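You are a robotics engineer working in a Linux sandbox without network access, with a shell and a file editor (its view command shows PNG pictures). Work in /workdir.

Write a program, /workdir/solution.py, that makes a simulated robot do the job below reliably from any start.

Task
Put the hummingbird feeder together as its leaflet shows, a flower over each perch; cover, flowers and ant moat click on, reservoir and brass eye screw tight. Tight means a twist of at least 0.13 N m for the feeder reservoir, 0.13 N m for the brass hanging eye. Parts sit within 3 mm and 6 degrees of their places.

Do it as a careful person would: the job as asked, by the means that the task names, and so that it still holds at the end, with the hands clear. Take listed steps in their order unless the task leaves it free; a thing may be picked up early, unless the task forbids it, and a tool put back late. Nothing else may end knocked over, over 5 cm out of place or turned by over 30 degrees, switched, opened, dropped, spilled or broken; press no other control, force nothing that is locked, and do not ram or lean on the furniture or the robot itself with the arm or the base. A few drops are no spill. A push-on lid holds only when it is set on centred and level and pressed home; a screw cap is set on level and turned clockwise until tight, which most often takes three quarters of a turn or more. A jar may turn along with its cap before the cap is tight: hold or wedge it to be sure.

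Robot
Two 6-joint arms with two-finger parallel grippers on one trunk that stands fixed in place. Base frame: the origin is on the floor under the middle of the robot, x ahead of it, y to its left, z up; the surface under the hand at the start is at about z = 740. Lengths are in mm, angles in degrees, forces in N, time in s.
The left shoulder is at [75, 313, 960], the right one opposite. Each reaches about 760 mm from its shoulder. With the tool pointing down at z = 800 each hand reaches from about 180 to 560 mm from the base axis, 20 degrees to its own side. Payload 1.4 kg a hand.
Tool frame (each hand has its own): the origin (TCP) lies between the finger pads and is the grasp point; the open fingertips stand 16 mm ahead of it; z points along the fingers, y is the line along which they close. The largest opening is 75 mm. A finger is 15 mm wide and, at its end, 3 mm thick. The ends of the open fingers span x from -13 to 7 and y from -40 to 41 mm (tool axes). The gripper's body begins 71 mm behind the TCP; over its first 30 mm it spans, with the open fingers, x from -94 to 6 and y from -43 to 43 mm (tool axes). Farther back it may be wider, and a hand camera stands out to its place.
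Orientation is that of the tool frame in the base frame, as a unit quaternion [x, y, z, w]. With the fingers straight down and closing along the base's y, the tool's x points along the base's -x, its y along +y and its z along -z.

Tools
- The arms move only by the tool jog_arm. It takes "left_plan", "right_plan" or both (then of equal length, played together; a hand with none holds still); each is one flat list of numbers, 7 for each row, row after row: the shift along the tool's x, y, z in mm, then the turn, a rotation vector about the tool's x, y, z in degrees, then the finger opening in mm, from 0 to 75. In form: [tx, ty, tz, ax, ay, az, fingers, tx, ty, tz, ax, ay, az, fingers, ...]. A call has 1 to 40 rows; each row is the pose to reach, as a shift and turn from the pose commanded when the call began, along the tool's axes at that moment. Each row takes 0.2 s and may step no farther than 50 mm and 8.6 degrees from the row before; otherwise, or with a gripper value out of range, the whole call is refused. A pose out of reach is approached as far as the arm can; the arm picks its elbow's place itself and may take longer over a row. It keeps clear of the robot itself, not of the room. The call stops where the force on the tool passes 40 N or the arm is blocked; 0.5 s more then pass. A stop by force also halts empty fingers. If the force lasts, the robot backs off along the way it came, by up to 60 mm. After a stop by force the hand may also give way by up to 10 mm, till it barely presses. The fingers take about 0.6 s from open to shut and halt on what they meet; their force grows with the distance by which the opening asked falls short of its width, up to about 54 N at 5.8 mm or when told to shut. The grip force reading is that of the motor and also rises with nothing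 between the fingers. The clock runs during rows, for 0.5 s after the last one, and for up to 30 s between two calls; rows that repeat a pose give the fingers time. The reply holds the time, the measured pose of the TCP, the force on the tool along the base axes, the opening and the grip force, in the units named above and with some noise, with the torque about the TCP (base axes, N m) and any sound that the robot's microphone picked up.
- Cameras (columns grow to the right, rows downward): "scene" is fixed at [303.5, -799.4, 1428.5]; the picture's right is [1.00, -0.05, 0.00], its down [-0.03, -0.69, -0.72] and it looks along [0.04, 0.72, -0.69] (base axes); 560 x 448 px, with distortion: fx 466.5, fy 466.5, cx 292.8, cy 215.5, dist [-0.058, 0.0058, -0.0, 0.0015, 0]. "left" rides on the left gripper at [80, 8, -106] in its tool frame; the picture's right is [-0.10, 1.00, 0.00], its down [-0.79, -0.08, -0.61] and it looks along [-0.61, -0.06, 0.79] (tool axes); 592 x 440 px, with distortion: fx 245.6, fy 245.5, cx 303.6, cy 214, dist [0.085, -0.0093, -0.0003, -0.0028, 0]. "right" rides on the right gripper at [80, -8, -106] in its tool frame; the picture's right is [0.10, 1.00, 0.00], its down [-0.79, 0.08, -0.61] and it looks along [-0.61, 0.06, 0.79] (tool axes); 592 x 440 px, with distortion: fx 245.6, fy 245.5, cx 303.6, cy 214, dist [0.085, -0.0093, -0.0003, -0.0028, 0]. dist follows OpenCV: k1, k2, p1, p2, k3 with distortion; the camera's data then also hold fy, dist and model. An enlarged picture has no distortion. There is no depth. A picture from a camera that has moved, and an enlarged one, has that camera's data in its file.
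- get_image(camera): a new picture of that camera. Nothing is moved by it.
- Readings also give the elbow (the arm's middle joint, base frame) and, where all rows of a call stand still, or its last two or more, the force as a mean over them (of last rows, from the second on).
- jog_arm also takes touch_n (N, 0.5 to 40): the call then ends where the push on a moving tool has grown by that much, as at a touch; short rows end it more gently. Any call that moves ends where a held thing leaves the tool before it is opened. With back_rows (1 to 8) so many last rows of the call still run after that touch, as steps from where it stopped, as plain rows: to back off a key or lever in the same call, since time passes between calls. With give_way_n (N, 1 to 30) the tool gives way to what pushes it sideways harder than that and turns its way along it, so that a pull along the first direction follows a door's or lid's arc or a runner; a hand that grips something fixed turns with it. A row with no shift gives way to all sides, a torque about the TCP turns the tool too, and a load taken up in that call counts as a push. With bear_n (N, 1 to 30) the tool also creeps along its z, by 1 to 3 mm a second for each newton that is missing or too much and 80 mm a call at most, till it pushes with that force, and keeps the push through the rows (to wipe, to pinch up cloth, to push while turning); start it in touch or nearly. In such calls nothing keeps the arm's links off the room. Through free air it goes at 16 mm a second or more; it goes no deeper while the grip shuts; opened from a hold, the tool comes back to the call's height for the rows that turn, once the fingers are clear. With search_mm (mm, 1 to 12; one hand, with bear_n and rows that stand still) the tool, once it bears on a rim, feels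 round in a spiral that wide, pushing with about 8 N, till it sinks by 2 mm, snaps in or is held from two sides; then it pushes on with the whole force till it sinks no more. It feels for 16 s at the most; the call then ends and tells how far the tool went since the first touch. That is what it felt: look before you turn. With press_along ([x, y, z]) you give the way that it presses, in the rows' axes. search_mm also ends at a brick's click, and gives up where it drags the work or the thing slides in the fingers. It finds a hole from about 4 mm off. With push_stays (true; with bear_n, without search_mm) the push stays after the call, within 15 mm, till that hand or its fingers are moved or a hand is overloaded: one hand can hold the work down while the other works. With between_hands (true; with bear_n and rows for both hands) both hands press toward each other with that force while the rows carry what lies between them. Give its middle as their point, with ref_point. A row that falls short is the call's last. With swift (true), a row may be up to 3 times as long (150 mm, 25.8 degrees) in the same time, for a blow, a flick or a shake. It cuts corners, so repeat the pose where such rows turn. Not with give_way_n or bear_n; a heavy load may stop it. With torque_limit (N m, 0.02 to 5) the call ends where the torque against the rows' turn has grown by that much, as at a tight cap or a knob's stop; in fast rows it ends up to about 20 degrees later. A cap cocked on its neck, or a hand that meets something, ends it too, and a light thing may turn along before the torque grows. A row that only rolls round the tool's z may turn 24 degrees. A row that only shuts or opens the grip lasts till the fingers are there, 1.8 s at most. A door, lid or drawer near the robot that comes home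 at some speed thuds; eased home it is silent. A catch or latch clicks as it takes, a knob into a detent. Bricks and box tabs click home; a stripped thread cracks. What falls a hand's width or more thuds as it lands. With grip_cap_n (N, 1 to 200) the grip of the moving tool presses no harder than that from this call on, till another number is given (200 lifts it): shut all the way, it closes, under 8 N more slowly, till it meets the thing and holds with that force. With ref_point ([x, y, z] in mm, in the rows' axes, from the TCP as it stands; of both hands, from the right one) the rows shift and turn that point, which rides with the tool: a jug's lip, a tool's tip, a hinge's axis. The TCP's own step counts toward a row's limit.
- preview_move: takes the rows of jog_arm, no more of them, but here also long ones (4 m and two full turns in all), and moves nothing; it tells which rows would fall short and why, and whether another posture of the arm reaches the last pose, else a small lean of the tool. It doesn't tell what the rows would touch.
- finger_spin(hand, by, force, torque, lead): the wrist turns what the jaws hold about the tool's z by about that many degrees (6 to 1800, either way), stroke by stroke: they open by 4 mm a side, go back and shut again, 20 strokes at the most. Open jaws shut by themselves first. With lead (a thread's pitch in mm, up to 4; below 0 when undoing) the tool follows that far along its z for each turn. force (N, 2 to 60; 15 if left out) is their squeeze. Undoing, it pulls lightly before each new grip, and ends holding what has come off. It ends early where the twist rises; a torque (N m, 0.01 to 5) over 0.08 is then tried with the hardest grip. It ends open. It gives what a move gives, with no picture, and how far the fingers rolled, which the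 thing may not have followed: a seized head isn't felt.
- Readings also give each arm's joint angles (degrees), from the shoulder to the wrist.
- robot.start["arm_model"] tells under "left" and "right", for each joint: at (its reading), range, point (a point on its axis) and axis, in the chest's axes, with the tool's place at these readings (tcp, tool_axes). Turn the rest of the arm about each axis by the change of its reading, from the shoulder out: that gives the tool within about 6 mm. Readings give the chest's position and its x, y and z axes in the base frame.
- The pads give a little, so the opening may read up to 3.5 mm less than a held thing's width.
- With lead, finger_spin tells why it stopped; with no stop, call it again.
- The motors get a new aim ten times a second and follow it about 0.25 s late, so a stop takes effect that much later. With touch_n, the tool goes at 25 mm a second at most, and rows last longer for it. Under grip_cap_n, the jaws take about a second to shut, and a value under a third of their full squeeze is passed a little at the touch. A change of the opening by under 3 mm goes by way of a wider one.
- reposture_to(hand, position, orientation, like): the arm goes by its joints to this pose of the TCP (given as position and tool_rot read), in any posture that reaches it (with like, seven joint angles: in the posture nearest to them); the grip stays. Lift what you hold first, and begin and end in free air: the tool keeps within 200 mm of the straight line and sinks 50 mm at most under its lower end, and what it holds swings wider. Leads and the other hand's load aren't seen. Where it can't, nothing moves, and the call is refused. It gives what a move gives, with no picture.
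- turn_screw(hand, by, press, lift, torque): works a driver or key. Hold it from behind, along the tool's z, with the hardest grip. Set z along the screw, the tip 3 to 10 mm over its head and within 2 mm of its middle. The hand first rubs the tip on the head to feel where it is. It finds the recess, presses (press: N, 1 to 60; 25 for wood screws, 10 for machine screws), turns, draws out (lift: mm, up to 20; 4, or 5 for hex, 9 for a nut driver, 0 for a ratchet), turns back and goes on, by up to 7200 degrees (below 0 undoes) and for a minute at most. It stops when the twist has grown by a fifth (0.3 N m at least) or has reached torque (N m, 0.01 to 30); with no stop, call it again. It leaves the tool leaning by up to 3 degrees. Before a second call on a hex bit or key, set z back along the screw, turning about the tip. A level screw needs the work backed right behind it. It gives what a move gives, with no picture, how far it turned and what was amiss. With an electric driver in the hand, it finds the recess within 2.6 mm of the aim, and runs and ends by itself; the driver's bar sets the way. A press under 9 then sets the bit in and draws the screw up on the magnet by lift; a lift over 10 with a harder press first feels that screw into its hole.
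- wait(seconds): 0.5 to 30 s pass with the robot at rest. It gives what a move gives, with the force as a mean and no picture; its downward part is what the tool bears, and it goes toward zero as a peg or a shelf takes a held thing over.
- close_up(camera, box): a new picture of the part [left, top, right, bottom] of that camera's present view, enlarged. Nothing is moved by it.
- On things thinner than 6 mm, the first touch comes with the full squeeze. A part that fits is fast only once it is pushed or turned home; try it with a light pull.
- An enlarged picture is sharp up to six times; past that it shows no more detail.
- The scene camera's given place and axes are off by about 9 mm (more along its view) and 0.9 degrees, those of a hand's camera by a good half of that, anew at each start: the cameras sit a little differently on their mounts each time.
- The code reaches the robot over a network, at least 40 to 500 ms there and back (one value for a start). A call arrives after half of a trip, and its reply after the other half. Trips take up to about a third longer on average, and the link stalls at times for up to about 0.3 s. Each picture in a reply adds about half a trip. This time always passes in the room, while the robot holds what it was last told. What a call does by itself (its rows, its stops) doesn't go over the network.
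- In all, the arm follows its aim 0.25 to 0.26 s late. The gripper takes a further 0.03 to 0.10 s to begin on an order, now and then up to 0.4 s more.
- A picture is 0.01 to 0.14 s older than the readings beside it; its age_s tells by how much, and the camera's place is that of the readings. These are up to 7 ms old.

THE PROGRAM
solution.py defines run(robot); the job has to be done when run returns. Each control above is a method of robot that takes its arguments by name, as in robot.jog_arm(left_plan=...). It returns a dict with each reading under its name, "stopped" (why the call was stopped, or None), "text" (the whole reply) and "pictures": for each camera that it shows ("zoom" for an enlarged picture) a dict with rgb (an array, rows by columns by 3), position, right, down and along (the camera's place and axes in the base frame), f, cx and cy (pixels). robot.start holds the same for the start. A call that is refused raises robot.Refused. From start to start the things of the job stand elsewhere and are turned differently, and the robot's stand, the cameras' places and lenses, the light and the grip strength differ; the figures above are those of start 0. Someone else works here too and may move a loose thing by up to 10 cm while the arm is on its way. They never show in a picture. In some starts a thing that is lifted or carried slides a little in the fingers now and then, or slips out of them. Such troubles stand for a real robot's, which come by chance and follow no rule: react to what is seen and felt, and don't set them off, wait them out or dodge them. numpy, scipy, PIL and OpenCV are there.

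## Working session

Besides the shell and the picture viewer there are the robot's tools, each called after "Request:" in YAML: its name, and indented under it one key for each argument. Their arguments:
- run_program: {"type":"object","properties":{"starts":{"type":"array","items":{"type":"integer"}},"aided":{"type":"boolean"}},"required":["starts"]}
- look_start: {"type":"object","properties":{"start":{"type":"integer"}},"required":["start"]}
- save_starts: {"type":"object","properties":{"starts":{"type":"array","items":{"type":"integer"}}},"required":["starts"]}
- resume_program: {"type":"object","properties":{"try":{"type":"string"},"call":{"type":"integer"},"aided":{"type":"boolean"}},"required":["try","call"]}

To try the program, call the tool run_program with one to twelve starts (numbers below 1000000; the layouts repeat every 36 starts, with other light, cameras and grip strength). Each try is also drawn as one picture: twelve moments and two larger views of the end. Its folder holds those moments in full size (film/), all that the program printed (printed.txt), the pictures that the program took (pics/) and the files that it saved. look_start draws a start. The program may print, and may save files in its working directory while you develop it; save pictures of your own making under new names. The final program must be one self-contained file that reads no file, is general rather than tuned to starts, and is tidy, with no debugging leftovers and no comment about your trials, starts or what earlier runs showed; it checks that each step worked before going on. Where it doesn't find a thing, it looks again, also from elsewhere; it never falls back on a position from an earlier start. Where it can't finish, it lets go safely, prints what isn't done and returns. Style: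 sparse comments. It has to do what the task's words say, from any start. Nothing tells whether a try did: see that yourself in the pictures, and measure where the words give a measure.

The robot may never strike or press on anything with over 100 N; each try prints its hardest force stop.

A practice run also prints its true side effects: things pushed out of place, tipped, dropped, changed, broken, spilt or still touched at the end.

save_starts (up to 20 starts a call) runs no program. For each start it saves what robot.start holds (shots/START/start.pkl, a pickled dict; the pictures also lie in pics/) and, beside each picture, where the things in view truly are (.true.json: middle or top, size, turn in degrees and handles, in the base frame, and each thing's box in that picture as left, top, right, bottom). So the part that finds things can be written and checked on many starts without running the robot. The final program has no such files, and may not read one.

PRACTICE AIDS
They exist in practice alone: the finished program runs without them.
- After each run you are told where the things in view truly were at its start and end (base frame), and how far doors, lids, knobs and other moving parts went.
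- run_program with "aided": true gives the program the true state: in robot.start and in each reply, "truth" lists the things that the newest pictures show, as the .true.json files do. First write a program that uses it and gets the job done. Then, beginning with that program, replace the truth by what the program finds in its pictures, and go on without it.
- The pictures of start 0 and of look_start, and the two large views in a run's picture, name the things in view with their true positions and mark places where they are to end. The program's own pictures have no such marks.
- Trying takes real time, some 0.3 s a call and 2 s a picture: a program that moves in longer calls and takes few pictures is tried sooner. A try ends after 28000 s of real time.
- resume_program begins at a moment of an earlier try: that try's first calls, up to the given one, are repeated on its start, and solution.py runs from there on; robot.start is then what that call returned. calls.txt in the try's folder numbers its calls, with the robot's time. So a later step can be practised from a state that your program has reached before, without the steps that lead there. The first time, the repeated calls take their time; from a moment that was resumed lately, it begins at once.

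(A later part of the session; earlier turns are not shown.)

Request:
run_program:
  starts: [2,6,12,16]
  aided: true

```text
start 2: the program ran to its end; ended at 902 s after 841 calls; force stops 0; side effects: none; picture: runs/042_start2/film.png
truly, at the start (base frame, mm): feeder base middle [399.0, -27.0, 754.0], turned 66.0 degrees; perch middle [565.0, -408.0, 747.0], turned -91.0 degrees; perch middle [552.0, -41.0, 747.0], turned 116.0 degrees; perch middle [542.0, -276.0, 747.0], turned 133.0 degrees; perch middle [579.0, -129.0, 747.0], turned -7.0 degrees; rubber gasket middle [309.0, 425.0, 743.0], turned 139.0 degrees; feeder cover middle [317.0, 239.0, 756.0], turned 83.0 degrees; feeder flower middle [557.0, -173.0, 750.0], turned -1.0 degrees; feeder flower middle [242.0, -329.0, 750.0], turned -103.0 degrees; feeder flower middle [255.0, -271.0, 750.0], turned -109.0 degrees; feeder flower middle [283.0, -448.0, 750.0], turned 124.0 degrees; feeder reservoir middle [477.0, 274.0, 802.0], turned 94.0 degrees; ant moat middle [554.0, 328.0, 761.0], turned 96.0 degrees; brass hanging eye middle [260.0, 338.0, 761.0], turned -144.0 degrees; bottle stand middle [485.0, 200.0, 748.0], turned -90.0 degrees; drying board middle [395.0, -285.0, 749.0], turned -90.0 degrees
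truly, at the end (base frame, mm): feeder base middle [303.0, 12.0, 754.0], turned 33.0 degrees; perch middle [565.0, -408.0, 747.0], turned -91.0 degrees; perch middle [374.0, 59.0, 757.0], turned 33.0 degrees; perch middle [542.0, -276.0, 747.0], turned 133.0 degrees; perch middle [506.0, 58.0, 747.0], turned 29.0 degrees; rubber gasket middle [309.0, 425.0, 743.0], turned 139.0 degrees; feeder cover middle [303.0, 12.0, 778.0], turned 23.0 degrees; feeder flower middle [557.0, -173.0, 750.0], turned -1.0 degrees; feeder flower middle [242.0, -329.0, 750.0], turned -103.0 degrees; feeder flower middle [255.0, -271.0, 750.0], turned -109.0 degrees; feeder flower middle [283.0, -448.0, 750.0], turned 124.0 degrees; feeder reservoir middle [477.0, 274.0, 802.0], turned 94.0 degrees; ant moat middle [554.0, 328.0, 761.0], turned 96.0 degrees; brass hanging eye middle [260.0, 338.0, 761.0], turned -144.0 degrees; drying board middle [395.0, -285.0, 749.0], turned -90.0 degrees; bottle stand middle [485.0, 200.0, 748.0], turned -90.0 degrees
Starting over from a new look: the perch did not find its hole
Starting over from a new look: the base is not to be seen
Starting over from a new look: the base is not to be seen
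Starting over from a new look: the base is not to be seen
Starting over from a new look: the base is not to be seen
Starting over from a new look: the base is not to be seen
Starting over from a new look: the base is not to be seen
Starting over from a new look: the base is not to be seen
Starting over from a new look: the base is not to be seen
Starting over from a new look: the base is not to be seen
Starting over from a new look: the base is not to be seen
Starting over from a new look: the base is not to be seen
Not done: perch, flower, gasket, reservoir, moat, eye
end 841 calls 902 s, cpu 111

start 6: the program ran to its end; ended at 1087 s after 856 calls; force stops 0; side effects: none; picture: runs/042_start6/film.png
truly, at the start (base frame, mm): feeder base middle [481.0, -131.0, 754.0], turned -174.0 degrees; perch middle [547.0, 25.0, 747.0], turned 63.0 degrees; perch middle [317.0, -585.0, 747.0], turned -135.0 degrees; perch middle [350.0, -4.0, 747.0], turned 60.0 degrees; perch middle [254.0, -508.0, 747.0], turned -151.0 degrees; rubber gasket middle [299.0, 328.0, 743.0], turned 94.0 degrees; feeder cover middle [339.0, 116.0, 756.0], turned -129.0 degrees; feeder flower middle [583.0, -409.0, 750.0], turned -86.0 degrees; feeder flower middle [359.0, -150.0, 750.0], turned -136.0 degrees; feeder flower middle [275.0, -308.0, 750.0], turned -23.0 degrees; feeder flower middle [462.0, -597.0, 750.0], turned 136.0 degrees; feeder reservoir middle [469.0, 275.0, 802.0], turned -37.0 degrees; ant moat middle [618.0, 242.0, 761.0], turned 77.0 degrees; brass hanging eye middle [522.0, 170.0, 761.0], turned 100.0 degrees; drying board middle [395.0, -385.0, 749.0], turned -90.0 degrees; bottle stand middle [485.0, 100.0, 748.0], turned -90.0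 degrees
truly, at the end (base frame, mm): feeder base middle [478.0, -128.0, 754.0], turned -173.0 degrees; perch middle [468.0, -44.0, 757.0], turned 97.0 degrees; perch middle [317.0, -585.0, 747.0], turned -135.0 degrees; perch middle [563.0, -119.0, 757.0], turned 7.0 degrees; perch middle [543.0, -329.0, 751.0], turned -91.0 degrees; rubber gasket middle [299.0, 328.0, 743.0], turned 94.0 degrees; feeder cover middle [478.0, -128.0, 778.0], turned 162.0 degrees; feeder flower middle [583.0, -409.0, 750.0], turned -86.0 degrees; feeder flower middle [359.0, -150.0, 750.0], turned -136.0 degrees; feeder flower middle [275.0, -308.0, 750.0], turned -23.0 degrees; feeder flower middle [462.0, -597.0, 750.0], turned 136.0 degrees; feeder reservoir middle [469.0, 275.0, 802.0], turned -37.0 degrees; ant moat middle [618.0, 242.0, 761.0], turned 77.0 degrees; brass hanging eye middle [522.0, 170.0, 761.0], turned 100.0 degrees; drying board middle [395.0, -385.0, 749.0], turned -90.0 degrees
Starting over from a new look: the perch did not find its hole
Starting over from a new look: the base is not to be seen
Starting over from a new look: the base is not to be seen
Starting over from a new look: the base is not to be seen
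Starting over from a new look: the base is not to be seen
Starting over from a new look: the base is not to be seen
Starting over from a new look: the base is not to be seen
Starting over from a new look: the base is not to be seen
Starting over from a new look: the base is not to be seen
Starting over from a new look: the base is not to be seen
Starting over from a new look: the base is not to be seen
Starting over from a new look: the perch could not be taken
Not done: perch, flower, gasket, reservoir, moat, eye
end 856 calls 1087 s, cpu 149

start 12: the program ran to its end; ended at 1053 s after 1019 calls; force stops 0; side effects: none; picture: runs/042_start12/film.png
truly, at the start (base frame, mm): feeder base middle [574.0, -142.0, 754.0], turned 5.0 degrees; perch middle [664.0, -352.0, 747.0], turned 117.0 degrees; perch middle [649.0, -450.0, 747.0], turned -162.0 degrees; perch middle [396.0, -207.0, 747.0], turned -45.0 degrees; perch middle [309.0, -527.0, 747.0], turned 175.0 degrees; rubber gasket middle [341.0, 200.0, 743.0], turned -10.0 degrees; feeder cover middle [396.0, -8.0, 756.0], turned -175.0 degrees; feeder flower middle [331.0, -434.0, 750.0], turned -169.0 degrees; feeder flower middle [557.0, -267.0, 750.0], turned 168.0 degrees; feeder flower middle [298.0, -115.0, 750.0], turned 22.0 degrees; feeder flower middle [320.0, -351.0, 750.0], turned 102.0 degrees; feeder reservoir middle [536.0, -8.0, 802.0], turned 168.0 degrees; ant moat middle [533.0, 300.0, 761.0], turned -12.0 degrees; brass hanging eye middle [491.0, 180.0, 761.0], turned 133.0 degrees; bottle stand middle [535.0, 100.0, 748.0], turned -90.0 degrees; drying board middle [445.0, -385.0, 749.0], turned -90.0 degrees
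truly, at the end (base frame, mm): feeder base middle [333.0, 19.0, 754.0], turned 81.0 degrees; perch middle [346.0, 103.0, 757.0], turned 81.0 degrees; perch middle [250.0, 32.0, 757.0], turned 171.0 degrees; perch middle [418.0, 7.0, 757.0], turned -9.0 degrees; perch middle [321.0, -65.0, 757.0], turned -99.0 degrees; rubber gasket middle [341.0, 200.0, 743.0], turned -10.0 degrees; feeder cover middle [333.0, 19.0, 778.0], turned -1.0 degrees; feeder flower middle [331.0, -434.0, 750.0], turned -169.0 degrees; feeder flower middle [285.0, -168.0, 750.0], turned -31.0 degrees; feeder flower middle [320.0, -351.0, 750.0], turned 102.0 degrees; feeder reservoir middle [536.0, -8.0, 802.0], turned 168.0 degrees; ant moat middle [533.0, 300.0, 761.0], turned -12.0 degrees; brass hanging eye middle [491.0, 180.0, 761.0], turned 133.0 degrees; drying board middle [445.0, -385.0, 749.0], turned -90.0 degrees
Starting over from a new look: the flower did not find its hole
Starting over from a new look: the base is not to be seen
Starting over from a new look: the base is not to be seen
Starting over from a new look: the base is not to be seen
Starting over from a new look: the base is not to be seen
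Starting over from a new look: the base is not to be seen
Starting over from a new look: the base is not to be seen
Starting over from a new look: the base is not to be seen
Starting over from a new look: the base is not to be seen
Starting over from a new look: the base is not to be seen
Starting over from a new look: the base is not to be seen
Starting over from a new look: the base is not to be seen
Not done: flower, gasket, reservoir, moat, eye
end 1019 calls 1053 s, cpu 138

start 16: the program ran to its end; ended at 728 s after 719 calls; force stops 0; side effects: none; picture: runs/042_start16/film.png
truly, at the start (base frame, mm): feeder base middle [362.0, 79.0, 754.0], turned 97.0 degrees; perch middle [529.0, 115.0, 747.0], turned 142.0 degrees; perch middle [247.0, -322.0, 747.0], turned -159.0 degrees; perch middle [560.0, -436.0, 747.0], turned -37.0 degrees; perch middle [344.0, -81.0, 747.0], turned -113.0 degrees; rubber gasket middle [273.0, 432.0, 743.0], turned 176.0 degrees; feeder cover middle [323.0, 260.0, 756.0], turned 79.0 degrees; feeder flower middle [556.0, -189.0, 750.0], turned -103.0 degrees; feeder flower middle [293.0, -41.0, 750.0], turned -83.0 degrees; feeder flower middle [275.0, -141.0, 750.0], turned -54.0 degrees; feeder flower middle [310.0, -425.0, 750.0], turned -51.0 degrees; feeder reservoir middle [488.0, 355.0, 802.0], turned -74.0 degrees; ant moat middle [439.0, 434.0, 761.0], turned 172.0 degrees; brass hanging eye middle [219.0, 141.0, 761.0], turned 171.0 degrees; drying board middle [395.0, -235.0, 749.0], turned -90.0 degrees; bottle stand middle [485.0, 250.0, 748.0], turned -90.0 degrees
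truly, at the end (base frame, mm): feeder base middle [354.0, 107.0, 754.0], turned 92.0 degrees; perch middle [350.0, 192.0, 757.0], turned 92.0 degrees; perch middle [523.0, -59.0, 747.0], turned -90.0 degrees; perch middle [560.0, -436.0, 747.0], turned -37.0 degrees; perch middle [357.0, 22.0, 757.0], turned -88.0 degrees; rubber gasket middle [273.0, 432.0, 743.0], turned 176.0 degrees; feeder cover middle [354.0, 107.0, 778.0], turned -56.0 degrees; feeder flower middle [293.0, -41.0, 750.0], turned -83.0 degrees; feeder flower middle [275.0, -141.0, 750.0], turned -54.0 degrees; feeder flower middle [310.0, -425.0, 750.0], turned -51.0 degrees; feeder reservoir middle [488.0, 355.0, 802.0], turned -74.0 degrees; ant moat middle [439.0, 434.0, 761.0], turned 172.0 degrees; brass hanging eye middle [219.0, 141.0, 761.0], turned 171.0 degrees; drying board middle [395.0, -235.0, 749.0], turned -90.0 degrees; bottle stand middle [485.0, 250.0, 748.0], turned -90.0 degrees
Starting over from a new look: the base is not where it was
Starting over from a new look: the base is not to be seen
Starting over from a new look: the base is not to be seen
Starting over from a new look: the base is not to be seen
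Starting over from a new look: the base is not to be seen
Starting over from a new look: the base is not to be seen
Starting over from a new look: the base is not to be seen
Starting over from a new look: the base is not to be seen
Starting over from a new look: the base is not to be seen
Starting over from a new look: the base is not to be seen
Starting over from a new look: the base is not to be seen
Starting over from a new look: the base is not to be seen
Not done: perch, flower, gasket, reservoir, moat, eye
end 719 calls 728 s, cpu 106
```

```bash
cd /workdir; cut -c1-230 runs/042_start2/say.txt | head -230
```

```text
[10 9s 2c] mount left [ 4.57  0.3  -4.6  -0.13  0.01  0.22] 0.76
[32 27s 3c] mount right [ 8.24 -4.91 -5.   -0.3  -0.05  0.35] 0.87
[45 38s 7c] found reservoir [(np.float64(0.09), array([518., 309., 802.])), (np.float64(0.02), array([601., 169., 768.]))]
[45 38s 8c] base guesses [(np.float64(0.73), array([409., -31.])), (np.float64(0.71), array([404., -55.])), (np.float64(0.6), array([414., -20.])), (np.float64(0.58), array([371.,   6.])), (np.float64(0.23), array([365., -19.])), 
[48 46s 9c]   guess 0.86 z 0.0 -> score 0.96 overlap 0.93
[48 46s 9c] fit locate base score 0.96 shown 1.00 [-6.13 13.51  1.26 -0.2  -2.3  79.08]
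[51 49s 9c]   guess 0.83 z 0.0 -> score 0.97 overlap 0.96
[51 49s 9c] fit locate base score 0.97 shown 0.96 [-2.15 -2.57  0.14 -0.28 -0.45 90.25]
[54 52s 9c]   guess 0.83 z 0.0 -> score 0.99 overlap 0.98
[54 52s 9c] fit locate base score 0.99 shown 0.97 [ 0.08  0.36 -0.26 -0.22  0.11 89.83]
[57 56s 10c]   guess 0.84 z 0.0 -> score 0.97 overlap 0.90
[57 56s 10c] fit locate base score 0.97 shown 1.00 [ 0.44 -0.78  0.76 -0.11 -0.04 89.89]
[60 58s 10c]   guess 0.82 z 0.0 -> score 0.96 overlap 0.94
[60 58s 10c]   guess 0.39 z 0.0 -> score 0.25 overlap 0.72
[60 58s 10c] fit locate base score 0.96 shown 0.96 [ 0.14  0.63  0.09  0.03  0.22 89.85]
[60 58s 10c] errors right [ 0.   -0.03  0.14  2.01 -0.65 -2.99  0.19 -0.06 -0.12 -0.04  0.05 -0.   -0.   -0.    0.54 -0.16 -0.07  0.  ]
[64 64s 10c]   guess 0.83 z 0.0 -> score 0.98 overlap 0.98
[64 64s 10c] fit locate base score 0.98 shown 1.00 [  7.3   23.37 -10.12   6.55   0.24  88.99]
[67 67s 11c]   guess 0.82 z 0.0 -> score 0.96 overlap 0.97
[67 67s 11c] fit locate base score 0.96 shown 1.00 [ 0.03 -3.42  3.07  0.13 -0.03 89.67]
[70 71s 11c]   guess 0.80 z 0.0 -> score 0.97 overlap 0.97
[70 71s 11c] fit locate base score 0.97 shown 1.00 [-2.31  0.62 -2.6   0.94  0.33 90.17]
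[73 74s 11c]   guess 0.78 z 0.0 -> score 0.99 overlap 0.97
[73 74s 11c] fit locate base score 0.99 shown 0.80 [-0.34 -2.8   0.16 -0.67 -0.52 89.74]
[73 74s 11c] errors left [ -0.06   0.35  -0.43  -5.89  -1.05   0.64   0.52  -0.12   0.13   0.19   0.16   0.05 -17.09   2.32   3.21   0.41  -0.34   0.  ]
[73 74s 21c] found cover [(np.float64(0.93), array([321., 239., 756.]))]
[73 74s 21c] found perch [(np.float64(1.13), array([559., -47., 747.])), (np.float64(0.96), array([ 582., -141.,  747.])), (np.float64(0.78), array([ 571., -419.,  747.])), (np.float64(0.74), array([ 549., -283.,  747.])), (np.flo
[73 74s 21c] found flower [(np.float64(1.65), array([ 565., -181.,  750.])), (np.float64(0.61), array([ 290., -457.,  750.])), (np.float64(0.56), array([ 262., -277.,  750.])), (np.float64(0.53), array([ 249., -334.,  750.])), (np
[73 74s 21c] found gasket [(np.float64(0.41), array([318., 422., 743.])), (np.float64(0.1), array([ 903., -139.,  743.]))]
[73 74s 21c] found reservoir [(np.float64(0.38), array([490., 275., 802.])), (np.float64(0.02), array([529., 342., 768.]))]
[73 74s 21c] found moat [(np.float64(1.05), array([565., 332., 761.])), (np.float64(0.0), array([ 368., -215.,  761.]))]
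[73 74s 21c] found eye [(np.float64(0.15), array([268., 335., 760.])), (np.float64(0.02), array([ 362., -408.,  760.]))]
[73 74s 21c] survey errors bas 10 boa 9 sta 7 lea 12 cov 4 per 9 per 13 per 12 per 10 flo 12 flo 11 flo 9 flo 9 gas 9 res 13 moa 11 eye 9
[73 74s 22c] move base [315.   0.] 11.7 for 13.6 []
[73 74s 23c] plan base [407. -33. 754.] tilt 0 cost 0.1 right lean 0 w 3.2 open 25.2 tool 0 > 0 
[77 90s 23c] fit base score 0.93 shown 0.91 [ 0.41 -0.9  -0.18  0.09 -0.08 -0.03]
[82 96s 23c] at grasp [ 0.29 -0.62  0.32  1.23  0.87 -0.16]
[83 97s 23c] gripped 4.0 of 3.2
[85 99s 25c]   hold 0.23, other 0.59
[85 99s 25c] fit held base score 0.59 shown 0.77 [-6.75 -0.17 -2.73  0.87 -0.99 -2.78]
[88 102s 25c] fit held base score 0.93 shown 0.77 [-0.72  0.34  0.03  0.54  0.77 -1.04]
[92 108s 25c] set down base [315.   0.] [-1.34 -1.96  0.97 -0.1   0.33  0.06] [-1.1 -1.   4.6]
[98 114s 25c]   guess 0.85 z 0.0 -> score 1.00 overlap 0.95
[98 114s 25c] fit locate base score 1.00 shown 0.96 [-2.87 -3.06 -0.59  0.98  0.   90.19]
[98 114s 25c] ===== cover
[102 119s 26c]   guess 0.86 z 0.0 -> score 0.93 overlap 0.98
[102 119s 26c] fit locate cover score 0.93 shown 1.00 [  6.47  -0.17  -1.22   0.52  -0.34 -58.43]
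[102 119s 26c] plan cover [327. 239. 756.] tilt 0 cost 0.6 left lean 0 w 42 open 64 tool 0 > 0 
[105 123s 26c] fit cover score 0.88 shown 0.99 [ 0.93 -1.03  0.41 -0.24 -0.54  0.9 ]
[110 129s 26c] at grasp [ 0.45 -0.07 -1.02  0.16 -0.17 -0.13]
[111 130s 26c] gripped 40.4 of 42.0
[113 132s 26c] fit held cover score 0.84 shown 0.88 [-0.12 -0.52  1.36  0.11  0.7   0.13]
[116 134s 27c] fit held cover score 0.82 shown 0.89 [-0.07 -0.15 -0.07 -0.04 -0.51  0.04]
[117 134s 27c] fit base score 0.93 shown 0.42 [ 2.24 -1.   -0.16 -0.19  0.14 -0.61]
[120 137s 27c] fit base score 0.99 shown 0.24 [ 0.27 -1.65 -0.27 -0.66 -0.59  0.08]
[126 145s 27c] peck cover [0. 0.] hover [ 0.33 -0.59  8.75] landed [-0.15  0.13  6.44] then [ 0.06 -0.15  6.26] [-1.3  1.7  7.7]
[130 149s 27c] fit base score 0.97 shown 0.31 [ 0.28  0.4   0.19 -0.33  0.05  0.11]
[135 155s 27c] peck cover [ 0.5 -0.5] hover [ 1.5  -1.75  9.82] landed [-0.09  0.75  4.79] then [-1.02  2.21  0.59] [-0.4  0.1  3.1]
[137 158s 27c] HEARD snap
[137 158s 27c] push 5 [-1.19  2.48 -0.44  0.28  0.13 -0.31] [-0.2  0.3  6.8] 1
[142 163s 28c] fit base score 0.92 shown 1.00 [ 0.21  0.54 -0.11 -0.05  0.01  0.02]
[142 163s 28c] fit holes score 0.89 shown 1.00 [ 0.06  0.04  0.01 -0.07 -0.05  0.82]
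[142 163s 28c] cover turn 0.8
[143 163s 28c] fit seated cover score 0.90 shown 1.00 [ 0.    0.03 -0.14 -0.24 -0.08  0.35]
[143 163s 28c]   shows cover 1.00 1.00
[143 163s 28c] ===== perch
[147 169s 29c]   guess 0.79 z 11.9 -> score 0.95 overlap 0.95
[147 169s 29c]   guess 0.66 z 20.7 -> score 0.49 overlap 0.70
[147 169s 29c]   guess 0.65 z 22.5 -> score 0.55 overlap 0.73
[147 169s 29c]   guess 0.64 z 13.0 -> score 0.60 overlap 0.73
[147 169s 29c] fit locate perch score 0.95 shown 1.00 [ 0.33  0.33 -0.9  -0.44 -0.29 -3.14]
[147 169s 29c] plan perch [559. -47. 746.] tilt 24 cost 9.1 left lean -20 w 14 open 36 tool 44 > 20 
[152 175s 29c] fit perch score 0.95 shown 1.00 [-0.27  0.22 -0.39  0.18  0.82 -0.07]
[157 181s 29c] at grasp [-0.39  0.51 -0.14  1.22  0.67 -0.46]
[158 182s 29c] gripped 12.7 of 14.0
[160 183s 30c] fit held perch score 0.94 shown 0.83 [ 0.58 -0.52  0.26  0.85  0.29 -0.19]
[163 186s 30c] fit held perch score 0.84 shown 0.83 [ 0.39 -0.12 -0.01  0.04  0.61  0.2 ]
[164 186s 30c] fit base score 0.73 shown 0.80 [-0.08  0.27 -0.35 -0.26  0.4   0.25]
[168 190s 30c] fit base score 0.73 shown 0.65 [-0.42 -2.2  -0.87 -0.32  0.12 -0.1 ]
[173 197s 30c] peck perch [0. 0.] hover [ 1.15 -0.85 14.42] landed [ 0.64 -0.47 13.04] then [ 1.23 -1.   12.88] [-0.3  0.4  7.1]
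[176 200s 30c] fit base score 0.76 shown 0.67 [-0.93  0.06 -0.02 -0.32  0.19  0.11]
[182 207s 31c] peck perch [0. 0.] hover [ 0.95 -0.68 13.64] landed [ 0.04 -0.01 11.11] then [-0.12  0.1  10.91] [-0.3  0.6  6.1]
[185 210s 31c] fit held perch score 0.94 shown 0.83 [-0.11  0.12 -1.02 -0.37 -0.73 -0.28]
[186 210s 31c] fit base score 0.74 shown 0.66 [-0.26 -0.37 -0.24 -0.19  0.19 -0.05]
[190 216s 31c] peck perch [-0.5  0.5] hover [ 0.95 -0.58 15.33] landed [-0.59  0.54 11.88] then [-0.9   0.84  5.54] [ 0.1 -0.4  0.3]
[192 219s 31c] push 2 [-2.    1.77  0.02 -0.44  0.01  0.25] [0.2 0.3 6.2] 0
[197 224s 31c] fit base score 0.76 shown 0.80 [-0.26  0.62 -0.59  0.41  0.01  0.15]
[198 224s 31c] fit seated perch score 0.99 shown 0.80 [ 0.46  0.9   1.4  -2.98  2.95 -0.02]
[198 224s 31c]   shows perch 0.85 0.83
[198 224s 31c] ===== perch
[202 229s 32c]   guess 0.73 z 11.9 -> score 0.98 overlap 0.93
[202 229s 32c]   guess 0.50 z 14.4 -> score 0.39 overlap 0.54
[202 229s 32c]   guess 0.49 z 13.0 -> score 0.40 overlap 0.52
[202 229s 32c]   guess 0.48 z 22.5 -> score 0.26 overlap 0.47
[202 229s 32c] fit locate perch score 0.98 shown 1.00 [ 3.11  8.77 -1.59 -0.6   0.5  -6.28]
[203 229s 32c]   guess 0.87 z 0.0 -> score 0.80 overlap 0.94
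[203 229s 33c]   guess 0.86 z 3.3 -> score 0.36 overlap 0.86
[203 229s 33c]   guess 0.85 z 6.5 -> score 0.80 overlap 0.94
[203 229s 33c]   guess 0.82 z 21.0 -> score 0.18 overlap 0.78
[203 229s 33c] fit locate flower score 0.80 shown 1.00 [-2.64  2.16 -0.07 -0.86  1.04  9.98]
[203 229s 33c] plan perch [ 584. -135.  746.] tilt 24 cost 10.3 right lean -40 w 14 open 36 tool 16 > 40 
[206 233s 33c] fit perch score 0.98 shown 1.00 [ 1.57 -0.24 -0.1  -0.11 -0.18 -0.19]
[212 240s 33c] at grasp [ 1.61  0.43  3.24 -0.18 -0.01  0.03]
[213 241s 33c] gripped 13.1 of 14.0
[215 242s 33c] fit held perch score 0.90 shown 0.60 [-0.45  0.34 -0.6  -0.   -0.12  0.05]
[218 245s 33c] fit held perch score 0.90 shown 0.61 [ 0.16 -0.08 -0.17 -0.15  0.02 -0.07]
[221 249s 33c] set down perch [553. -93.] [0.7  0.96 1.32 0.89 0.08 0.03] [0.  0.4 1.6]
[227 255s 34c]   guess 0.80 z 11.9 -> score 1.00 overlap 0.96
[227 255s 34c]   guess 0.53 z 13.0 -> score 0.28 overlap 0.55
[227 255s 34c]   guess 0.50 z 14.4 -> score 0.27 overlap 0.52
[227 255s 34c]   guess 0.49 z 20.7 -> score 0.33 overlap 0.52
[227 255s 34c] fit locate perch score 1.00 shown 1.00 [ 0.42  0.48 -0.19 -1.55 -0.2  -1.32]
[227 255s 34c] plan perch [561. -79. 747.] tilt 23 cost 10.3 right lean -40 w 14 open 36 tool 17 > 40 
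[230 259s 34c] fit perch score 0.97 shown 1.00 [-2.27 -0.25 -0.61  0.17  0.4   0.12]
[235 264s 34c] at grasp [ 0.17 -0.51  0.05  0.03  0.16 -0.09]
[236 265s 34c] gripped 13.3 of 14.0
[238 267s 35c]   hold 0.52, other 0.92
[238 267s 35c] fit held perch score 0.92 shown 0.59 [-3.41 -0.13 -0.23  0.36 -2.35 -1.58]
[241 270s 35c] fit held perch score 0.91 shown 0.59 [-0.09  0.05  0.09 -0.    0.02  0.13]
[244 274s 35c] set down perch [547. -87.] [-1.26  0.67  0.88  0.32 -0.19  0.02] [-0.5  0.3  0.5]
[250 281s 36c]   guess 0.75 z 11.9 -> score 0.97 overlap 0.95
[250 281s 36c]   guess 0.56 z 6.9 -> score 0.37 overlap 0.67
[250 281s 36c]   guess 0.49 z 22.5 -> score 0.21 overlap 0.50
[250 281s 36c]   guess 0.48 z 13.0 -> score 0.45 overlap 0.60
[250 281s 36c] fit locate perch score 0.97 shown 1.00 [ 0.54 -0.69 -0.25 -1.32  0.57 -0.25]
[250 281s 36c] plan perch [560. -80. 747.] tilt 24 cost 10.2 right lean -40 w 14 open 36 tool 16 > 40 
[253 284s 36c] fit perch score 0.98 shown 1.00 [-0.7  -0.11  0.59  0.39  0.14  0.17]
[258 290s 36c] at grasp [ 1.35  0.68 -0.15 -0.03 -0.26 -0.01]
[259 291s 36c] gripped 12.8 of 14.0
[261 292s 36c] fit held perch score 0.92 shown 0.65 [-0.15  0.26 -0.47 -0.44  0.13 -0.09]
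[265 296s 36c] fit held perch score 0.93 shown 0.66 [ 0.21 -0.01 -0.25 -0.1  -0.25 -0.22]
[266 296s 37c] fit base score 0.88 shown 0.45 [ 0.82  1.11  1.13  0.06 -0.85 -0.72]
[269 299s 37c] fit base score 0.80 shown 0.65 [-2.06  0.96  0.31 -0.1   0.16 -2.16]
[275 307s 37c] peck perch [0. 0.] hover [ 1.48  2.09 16.34] landed [ 0.61  1.22 13.87] then [ 0.74  2.87 13.53] [ 0.8 -1.2  6.5]
[278 310s 37c] fit base score 0.77 shown 0.64 [ 0.87 -0.28  1.35 -0.05 -0.09 -0.85]
[284 317s 37c] peck perch [0. 0.] hover [-0.39  1.49 11.12] landed [ 0.29  2.32 10.47] then [ 0.49  2.59 10.  ] [-0.2 -0.5  5.6]
[287 320s 38c]   hold 0.29, other 0.51
[287 320s 38c] fit held perch score 0.51 shown 0.56 [-5.61  0.36 -0.11  0.4   5.54 -0.01]
[288 320s 38c] fit base score 0.74 shown 0.63 [ 0.43 -0.19  0.06 -0.08 -0.23 -2.18]
[294 329s 39c] peck perch [0. 0.] hover [ 6.25  5.88 27.96] landed [ 1.63  3.85 19.06] then [ 0.55  5.6  18.81] [ 0.8 -2.7  7.9]
[297 332s 39c] fit base score 0.79 shown 0.67 [ 2.2  -1.39 -0.33 -0.24  0.1  -1.49]
[303 341s 39c] peck perch [0. 0.] hover [ 3.54  4.66 21.04] landed [ 3.05  5.24 19.21] then [ 2.91  6.64 18.78] [-1.1 -2.3  9.4]
[305 342s 39c] fit base score 0.88 shown 0.56 [-0.05 -0.15 -0.11  0.06 -0.11 -0.14]
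[311 351s 40c] peck perch [0. 0.] hover [ 3.54  4.99 20.7 ] landed [ 2.98  5.83 19.52] then [ 2.21  7.66 18.91] [ 1.4 -2.4 10.8]
[313 352s 40c]   hold 0.26, other 0.29
[313 352s 40c] fit held perch score 0.26 shown 0.53 [-0.05 -0.16 -0.02 -0.09  0.01  0.18]
[314 352s 41c] fit base score 0.93 shown 0.57 [-0.04  0.35  0.11 -0.03 -0.08 -3.59]
[320 361s 41c] peck perch [0. 0.] hover [ 1.6   4.18 20.73] landed [ 1.2   4.09 19.35] then [ 1.5   5.53 19.08] [ 0.3 -2.7  9.4]
[322 363s 41c] fit base score 0.88 shown 0.61 [ 0.24  0.48  0.14 -0.09 -0.01 -2.64]
[328 371s 41c] peck perch [0. 0.] hover [ 1.43  4.28 20.59] landed [-0.27  4.99 19.38] then [ 0.29  8.12 18.98] [ 0.3 -2.2  9.1]
[330 372s 41c] fit base score 0.92 shown 0.60 [-0.27  2.69 -0.03 -0.13 -0.08 -1.05]
[336 381s 41c] peck perch [0. 0.] hover [ 1.37  4.45 20.61] landed [ 1.42  4.6  19.53] then [ 1.72  6.34 19.03] [ 0.2 -2.7  7.8]
[338 382s 42c]   hold 0.26, other 0.28
[338 382s 42c] fit held perch score 0.26 shown 0.53 [ 0.01 -0.15 -0.   -0.08 -0.02  0.17]
[339 382s 42c] fit base score 0.89 shown 0.59 [ 0.04  0.87 -0.22 -0.07 -0.03 -1.21]
[345 391s 42c] peck perch [0. 0.] hover [ 1.55  4.6  20.94] landed [ 1.41  4.96 19.67] then [ 1.28  8.13 19.28] [ 0.9 -3.2  8.5]
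[347 393s 43c] fit base score 0.89 shown 0.57 [-0.98  1.91  0.13 -0.05 -0.04 -3.47]
[353 401s 43c] peck perch [0. 0.] hover [ 1.02  5.38 20.69] landed [-0.19  6.   19.22] then [ 0.7  10.06 18.99] [ 0.1 -3.5  8.8]
[355 402s 43c] fit base score 0.88 shown 0.57 [-1.15  3.36  0.03 -0.1  -0.06 -3.2 ]
[361 411s 43c] peck perch [0. 0.] hover [ 1.08  5.14 20.32] landed [ 0.63  5.35 19.23] then [ 1.85  8.48 18.76] [-0.8 -1.6  8.5]
[363 412s 44c]   hold 0.26, other 0.28
[363 412s 44c] fit held perch score 0.26 shown 0.54 [ 0.07 -0.14  0.02 -0.12 -0.01  0.22]
[364 412s 44c] fit base score 0.84 shown 0.58 [-0.36  2.51  0.17 -0.12 -0.16 -2.57]
[370 421s 44c] peck perch [0. 0.] hover [ 0.97  5.33 19.56] landed [ 0.92  5.4  19.11] then [ 2.07  9.53 18.62] [ 1.1 -2.2  7.4]
[371 423s 44c] TROUBLE the perch did not find its hole enter:83 < fit_part:100 < step:280 < assemble:305
[377 429s 45c]   hold 0.65, other 0.91
[377 429s 45c] fit held perch score 0.91 shown 0.66 [ 7.02 -0.63 -4.56 -0.36 -5.1  -0.18]
[381 434s 45c] set down perch [502.  48.] [-0.81 -0.73 -0.54  0.34 -0.43  0.1 ] [2.9 1.8 8.6]
[416 467s 49c] found reservoir [(np.float64(0.87), array([491., 275., 802.])), (np.float64(0.04), array([541., 253., 768.]))]
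[416 467s 51c] base guesses [(np.float64(0.73), array([299.,   7.])), (np.float64(0.63), array([307.,  -1.])), (np.float64(0.56), array([306.,  11.])), (np.float64(0.28), array([300.,   3.])), (np.float64(0.02), array([453., 751.]
[419 474s 51c] fit locate base score 0.00 shown 0.00 [0. 0. 0. 0. 0. 0.]
[422 477s 51c] fit locate base score 0.00 shown 0.00 [0. 0. 0. 0. 0. 0.]
[425 480s 51c] fit locate base score 0.00 shown 0.00 [0. 0. 0. 0. 0. 0.]
[425 480s 51c] TROUBLE the base is not to be seen find_base:175 < survey:204 < assemble:302
[458 510s 56c] found reservoir [(np.float64(0.7), array([492., 274., 802.])), (np.float64(0.28), array([537., 235., 768.]))]
[458 510s 57c] base guesses [(np.float64(0.69), array([309.,   5.])), (np.float64(0.66), array([305.,  14.])), (np.float64(0.47), array([307.,   5.])), (np.float64(0.46), array([304.,   3.])), (np.float64(0.05), array([  419., -10
[461 518s 57c] fit locate base score 0.00 shown 0.00 [0. 0. 0. 0. 0. 0.]
[464 520s 58c] fit locate base score 0.00 shown 0.00 [0. 0. 0. 0. 0. 0.]
[467 522s 58c] fit locate base score 0.00 shown 0.00 [0. 0. 0. 0. 0. 0.]
[467 522s 58c] TROUBLE the base is not to be seen find_base:175 < survey:204 < assemble:302
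[500 553s 62c] found reservoir [(np.float64(0.62), array([491., 274., 802.])), (np.float64(0.02), array([514., 216., 768.]))]
[500 553s 63c] base guesses [(np.float64(0.69), array([309.,   5.])), (np.float64(0.69), array([305.,  11.])), (np.float64(0.18), array([310.,   2.])), (np.float64(0.02), array([307.,   1.]))]
[503 560s 64c] fit locate base score 0.00 shown 0.00 [0. 0. 0. 0. 0. 0.]
[506 562s 64c] fit locate base score 0.00 shown 0.00 [0. 0. 0. 0. 0. 0.]
[509 565s 64c] fit locate base score 0.00 shown 0.00 [0. 0. 0. 0. 0. 0.]
[509 565s 64c] TROUBLE the base is not to be seen find_base:175 < survey:204 < assemble:302
[542 595s 68c] found reservoir [(np.float64(0.9), array([491., 276., 802.])), (np.float64(0.04), array([541., 254., 768.]))]
[542 595s 69c] base guesses [(np.float64(0.76), array([297.,   9.])), (np.float64(0.67), array([304.,   5.])), (np.float64(0.58), array([306.,  10.])), (np.float64(0.24), array([298.,   7.])), (np.float64(0.02), array([455., 750.]
[545 602s 69c] fit locate base score 0.00 shown 0.00 [0. 0. 0. 0. 0. 0.]
[548 604s 70c] fit locate base score 0.00 shown 0.00 [0. 0. 0. 0. 0. 0.]
[551 607s 70c] fit locate base score 0.00 shown 0.00 [0. 0. 0. 0. 0. 0.]
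[551 607s 70c] TROUBLE the base is not to be seen find_base:175 < survey:204 < assemble:302
[584 637s 74c] found reservoir [(np.float64(0.65), array([492., 274., 802.])), (np.float64(0.29), array([535., 234., 768.]))]
[584 637s 75c] base guesses [(np.float64(0.67), array([304.,  11.])), (np.float64(0.66), array([310.,   8.])), (np.float64(0.48), array([308.,   5.])), (np.float64(0.28), array([303.,   2.])), (np.float64(0.03), array([  432., -10
[587 644s 75c] fit locate base score 0.00 shown 0.00 [0. 0. 0. 0. 0. 0.]
[590 647s 75c] fit locate base score 0.00 shown 0.00 [0. 0. 0. 0. 0. 0.]
[593 649s 76c] fit locate base score 0.00 shown 0.00 [0. 0. 0. 0. 0. 0.]
[593 649s 76c] TROUBLE the base is not to be seen find_base:175 < survey:204 < assemble:302
[626 680s 80c] found reservoir [(np.float64(0.66), array([492., 274., 802.])), (np.float64(0.0), array([527., 340., 768.]))]
[626 680s 81c] base guesses [(np.float64(0.7), array([305.,  10.])), (np.float64(0.66), array([309.,   3.]))]
[629 686s 81c] fit locate base score 0.00 shown 0.00 [0. 0. 0. 0. 0. 0.]
[632 689s 81c] fit locate base score 0.00 shown 0.00 [0. 0. 0. 0. 0. 0.]
[632 689s 81c] TROUBLE the base is not to be seen find_base:175 < survey:204 < assemble:302
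[665 719s 85c] found reservoir [(np.float64(0.87), array([491., 276., 802.])), (np.float64(0.04), array([542., 254., 768.]))]
[665 719s 86c] base guesses [(np.float64(0.74), array([299.,   9.])), (np.float64(0.63), array([307.,  -1.])), (np.float64(0.56), array([306.,  11.])), (np.float64(0.28), array([298.,   7.])), (np.float64(0.02), array([449., 761.]
[668 726s 86c] fit locate base score 0.00 shown 0.00 [0. 0. 0. 0. 0. 0.]
[671 728s 86c] fit locate base score 0.00 shown 0.00 [0. 0. 0. 0. 0. 0.]
[674 731s 86c] fit locate base score 0.00 shown 0.00 [0. 0. 0. 0. 0. 0.]
[674 731s 87c] TROUBLE the base is not to be seen find_base:175 < survey:204 < assemble:302
[707 761s 90c] found reservoir [(np.float64(0.51), array([492., 275., 802.])), (np.float64(0.29), array([537., 236., 768.]))]
[707 761s 91c] base guesses [(np.float64(0.67), array([310.,   8.])), (np.float64(0.66), array([305.,  14.])), (np.float64(0.5), array([308.,   6.])), (np.float64(0.48), array([304.,   4.]))]
[710 767s 91c] fit locate base score 0.00 shown 0.00 [0. 0. 0. 0. 0. 0.]
[713 770s 92c] fit locate base score 0.00 shown 0.00 [0. 0. 0. 0. 0. 0.]
[716 772s 92c] fit locate base score 0.00 shown 0.00 [0. 0. 0. 0. 0. 0.]
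[716 772s 92c] TROUBLE the base is not to be seen find_base:175 < survey:204 < assemble:302
[749 802s 96c] found reservoir [(np.float64(0.57), array([491., 273., 802.])), (np.float64(0.0), array([581., 442., 768.]))]
[749 802s 97c] base guesses [(np.float64(0.66), array([309.,   1.])), (np.float64(0.66), array([305.,  12.]))]
[752 809s 97c] fit locate base score 0.00 shown 0.00 [0. 0. 0. 0. 0. 0.]
[755 812s 97c] fit locate base score 0.00 shown 0.00 [0. 0. 0. 0. 0. 0.]
[755 812s 97c] TROUBLE the base is not to be seen find_base:175 < survey:204 < assemble:302
[788 842s 102c] found reservoir [(np.float64(0.89), array([491., 276., 802.])), (np.float64(0.12), array([549., 305., 768.]))]
[788 842s 103c] base guesses [(np.float64(0.7), array([295.,  12.])), (np.float64(0.65), array([307.,   1.])), (np.float64(0.59), array([308.,  10.])), (np.float64(0.25), array([297.,   8.])), (np.float64(0.02), array([453., 748.]
[791 850s 103c] fit locate base score 0.00 shown 0.00 [0. 0. 0. 0. 0. 0.]
[794 852s 104c] fit locate base score 0.00 shown 0.00 [0. 0. 0. 0. 0. 0.]
[797 855s 104c] fit locate base score 0.00 shown 0.00 [0. 0. 0. 0. 0. 0.]
[797 855s 104c] TROUBLE the base is not to be seen find_base:175 < survey:204 < assemble:302
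[830 885s 109c] found reservoir [(np.float64(0.68), array([492., 274., 802.])), (np.float64(0.28), array([536., 236., 768.]))]
[830 885s 110c] base guesses [(np.float64(0.68), array([310.,  10.])), (np.float64(0.63), array([305.,  15.])), (np.float64(0.48), array([308.,   4.])), (np.float64(0.44), array([303.,   3.]))]
[833 893s 110c] fit locate base score 0.00 shown 0.00 [0. 0. 0. 0. 0. 0.]
[836 896s 111c] fit locate base score 0.00 shown 0.00 [0. 0. 0. 0. 0. 0.]
```

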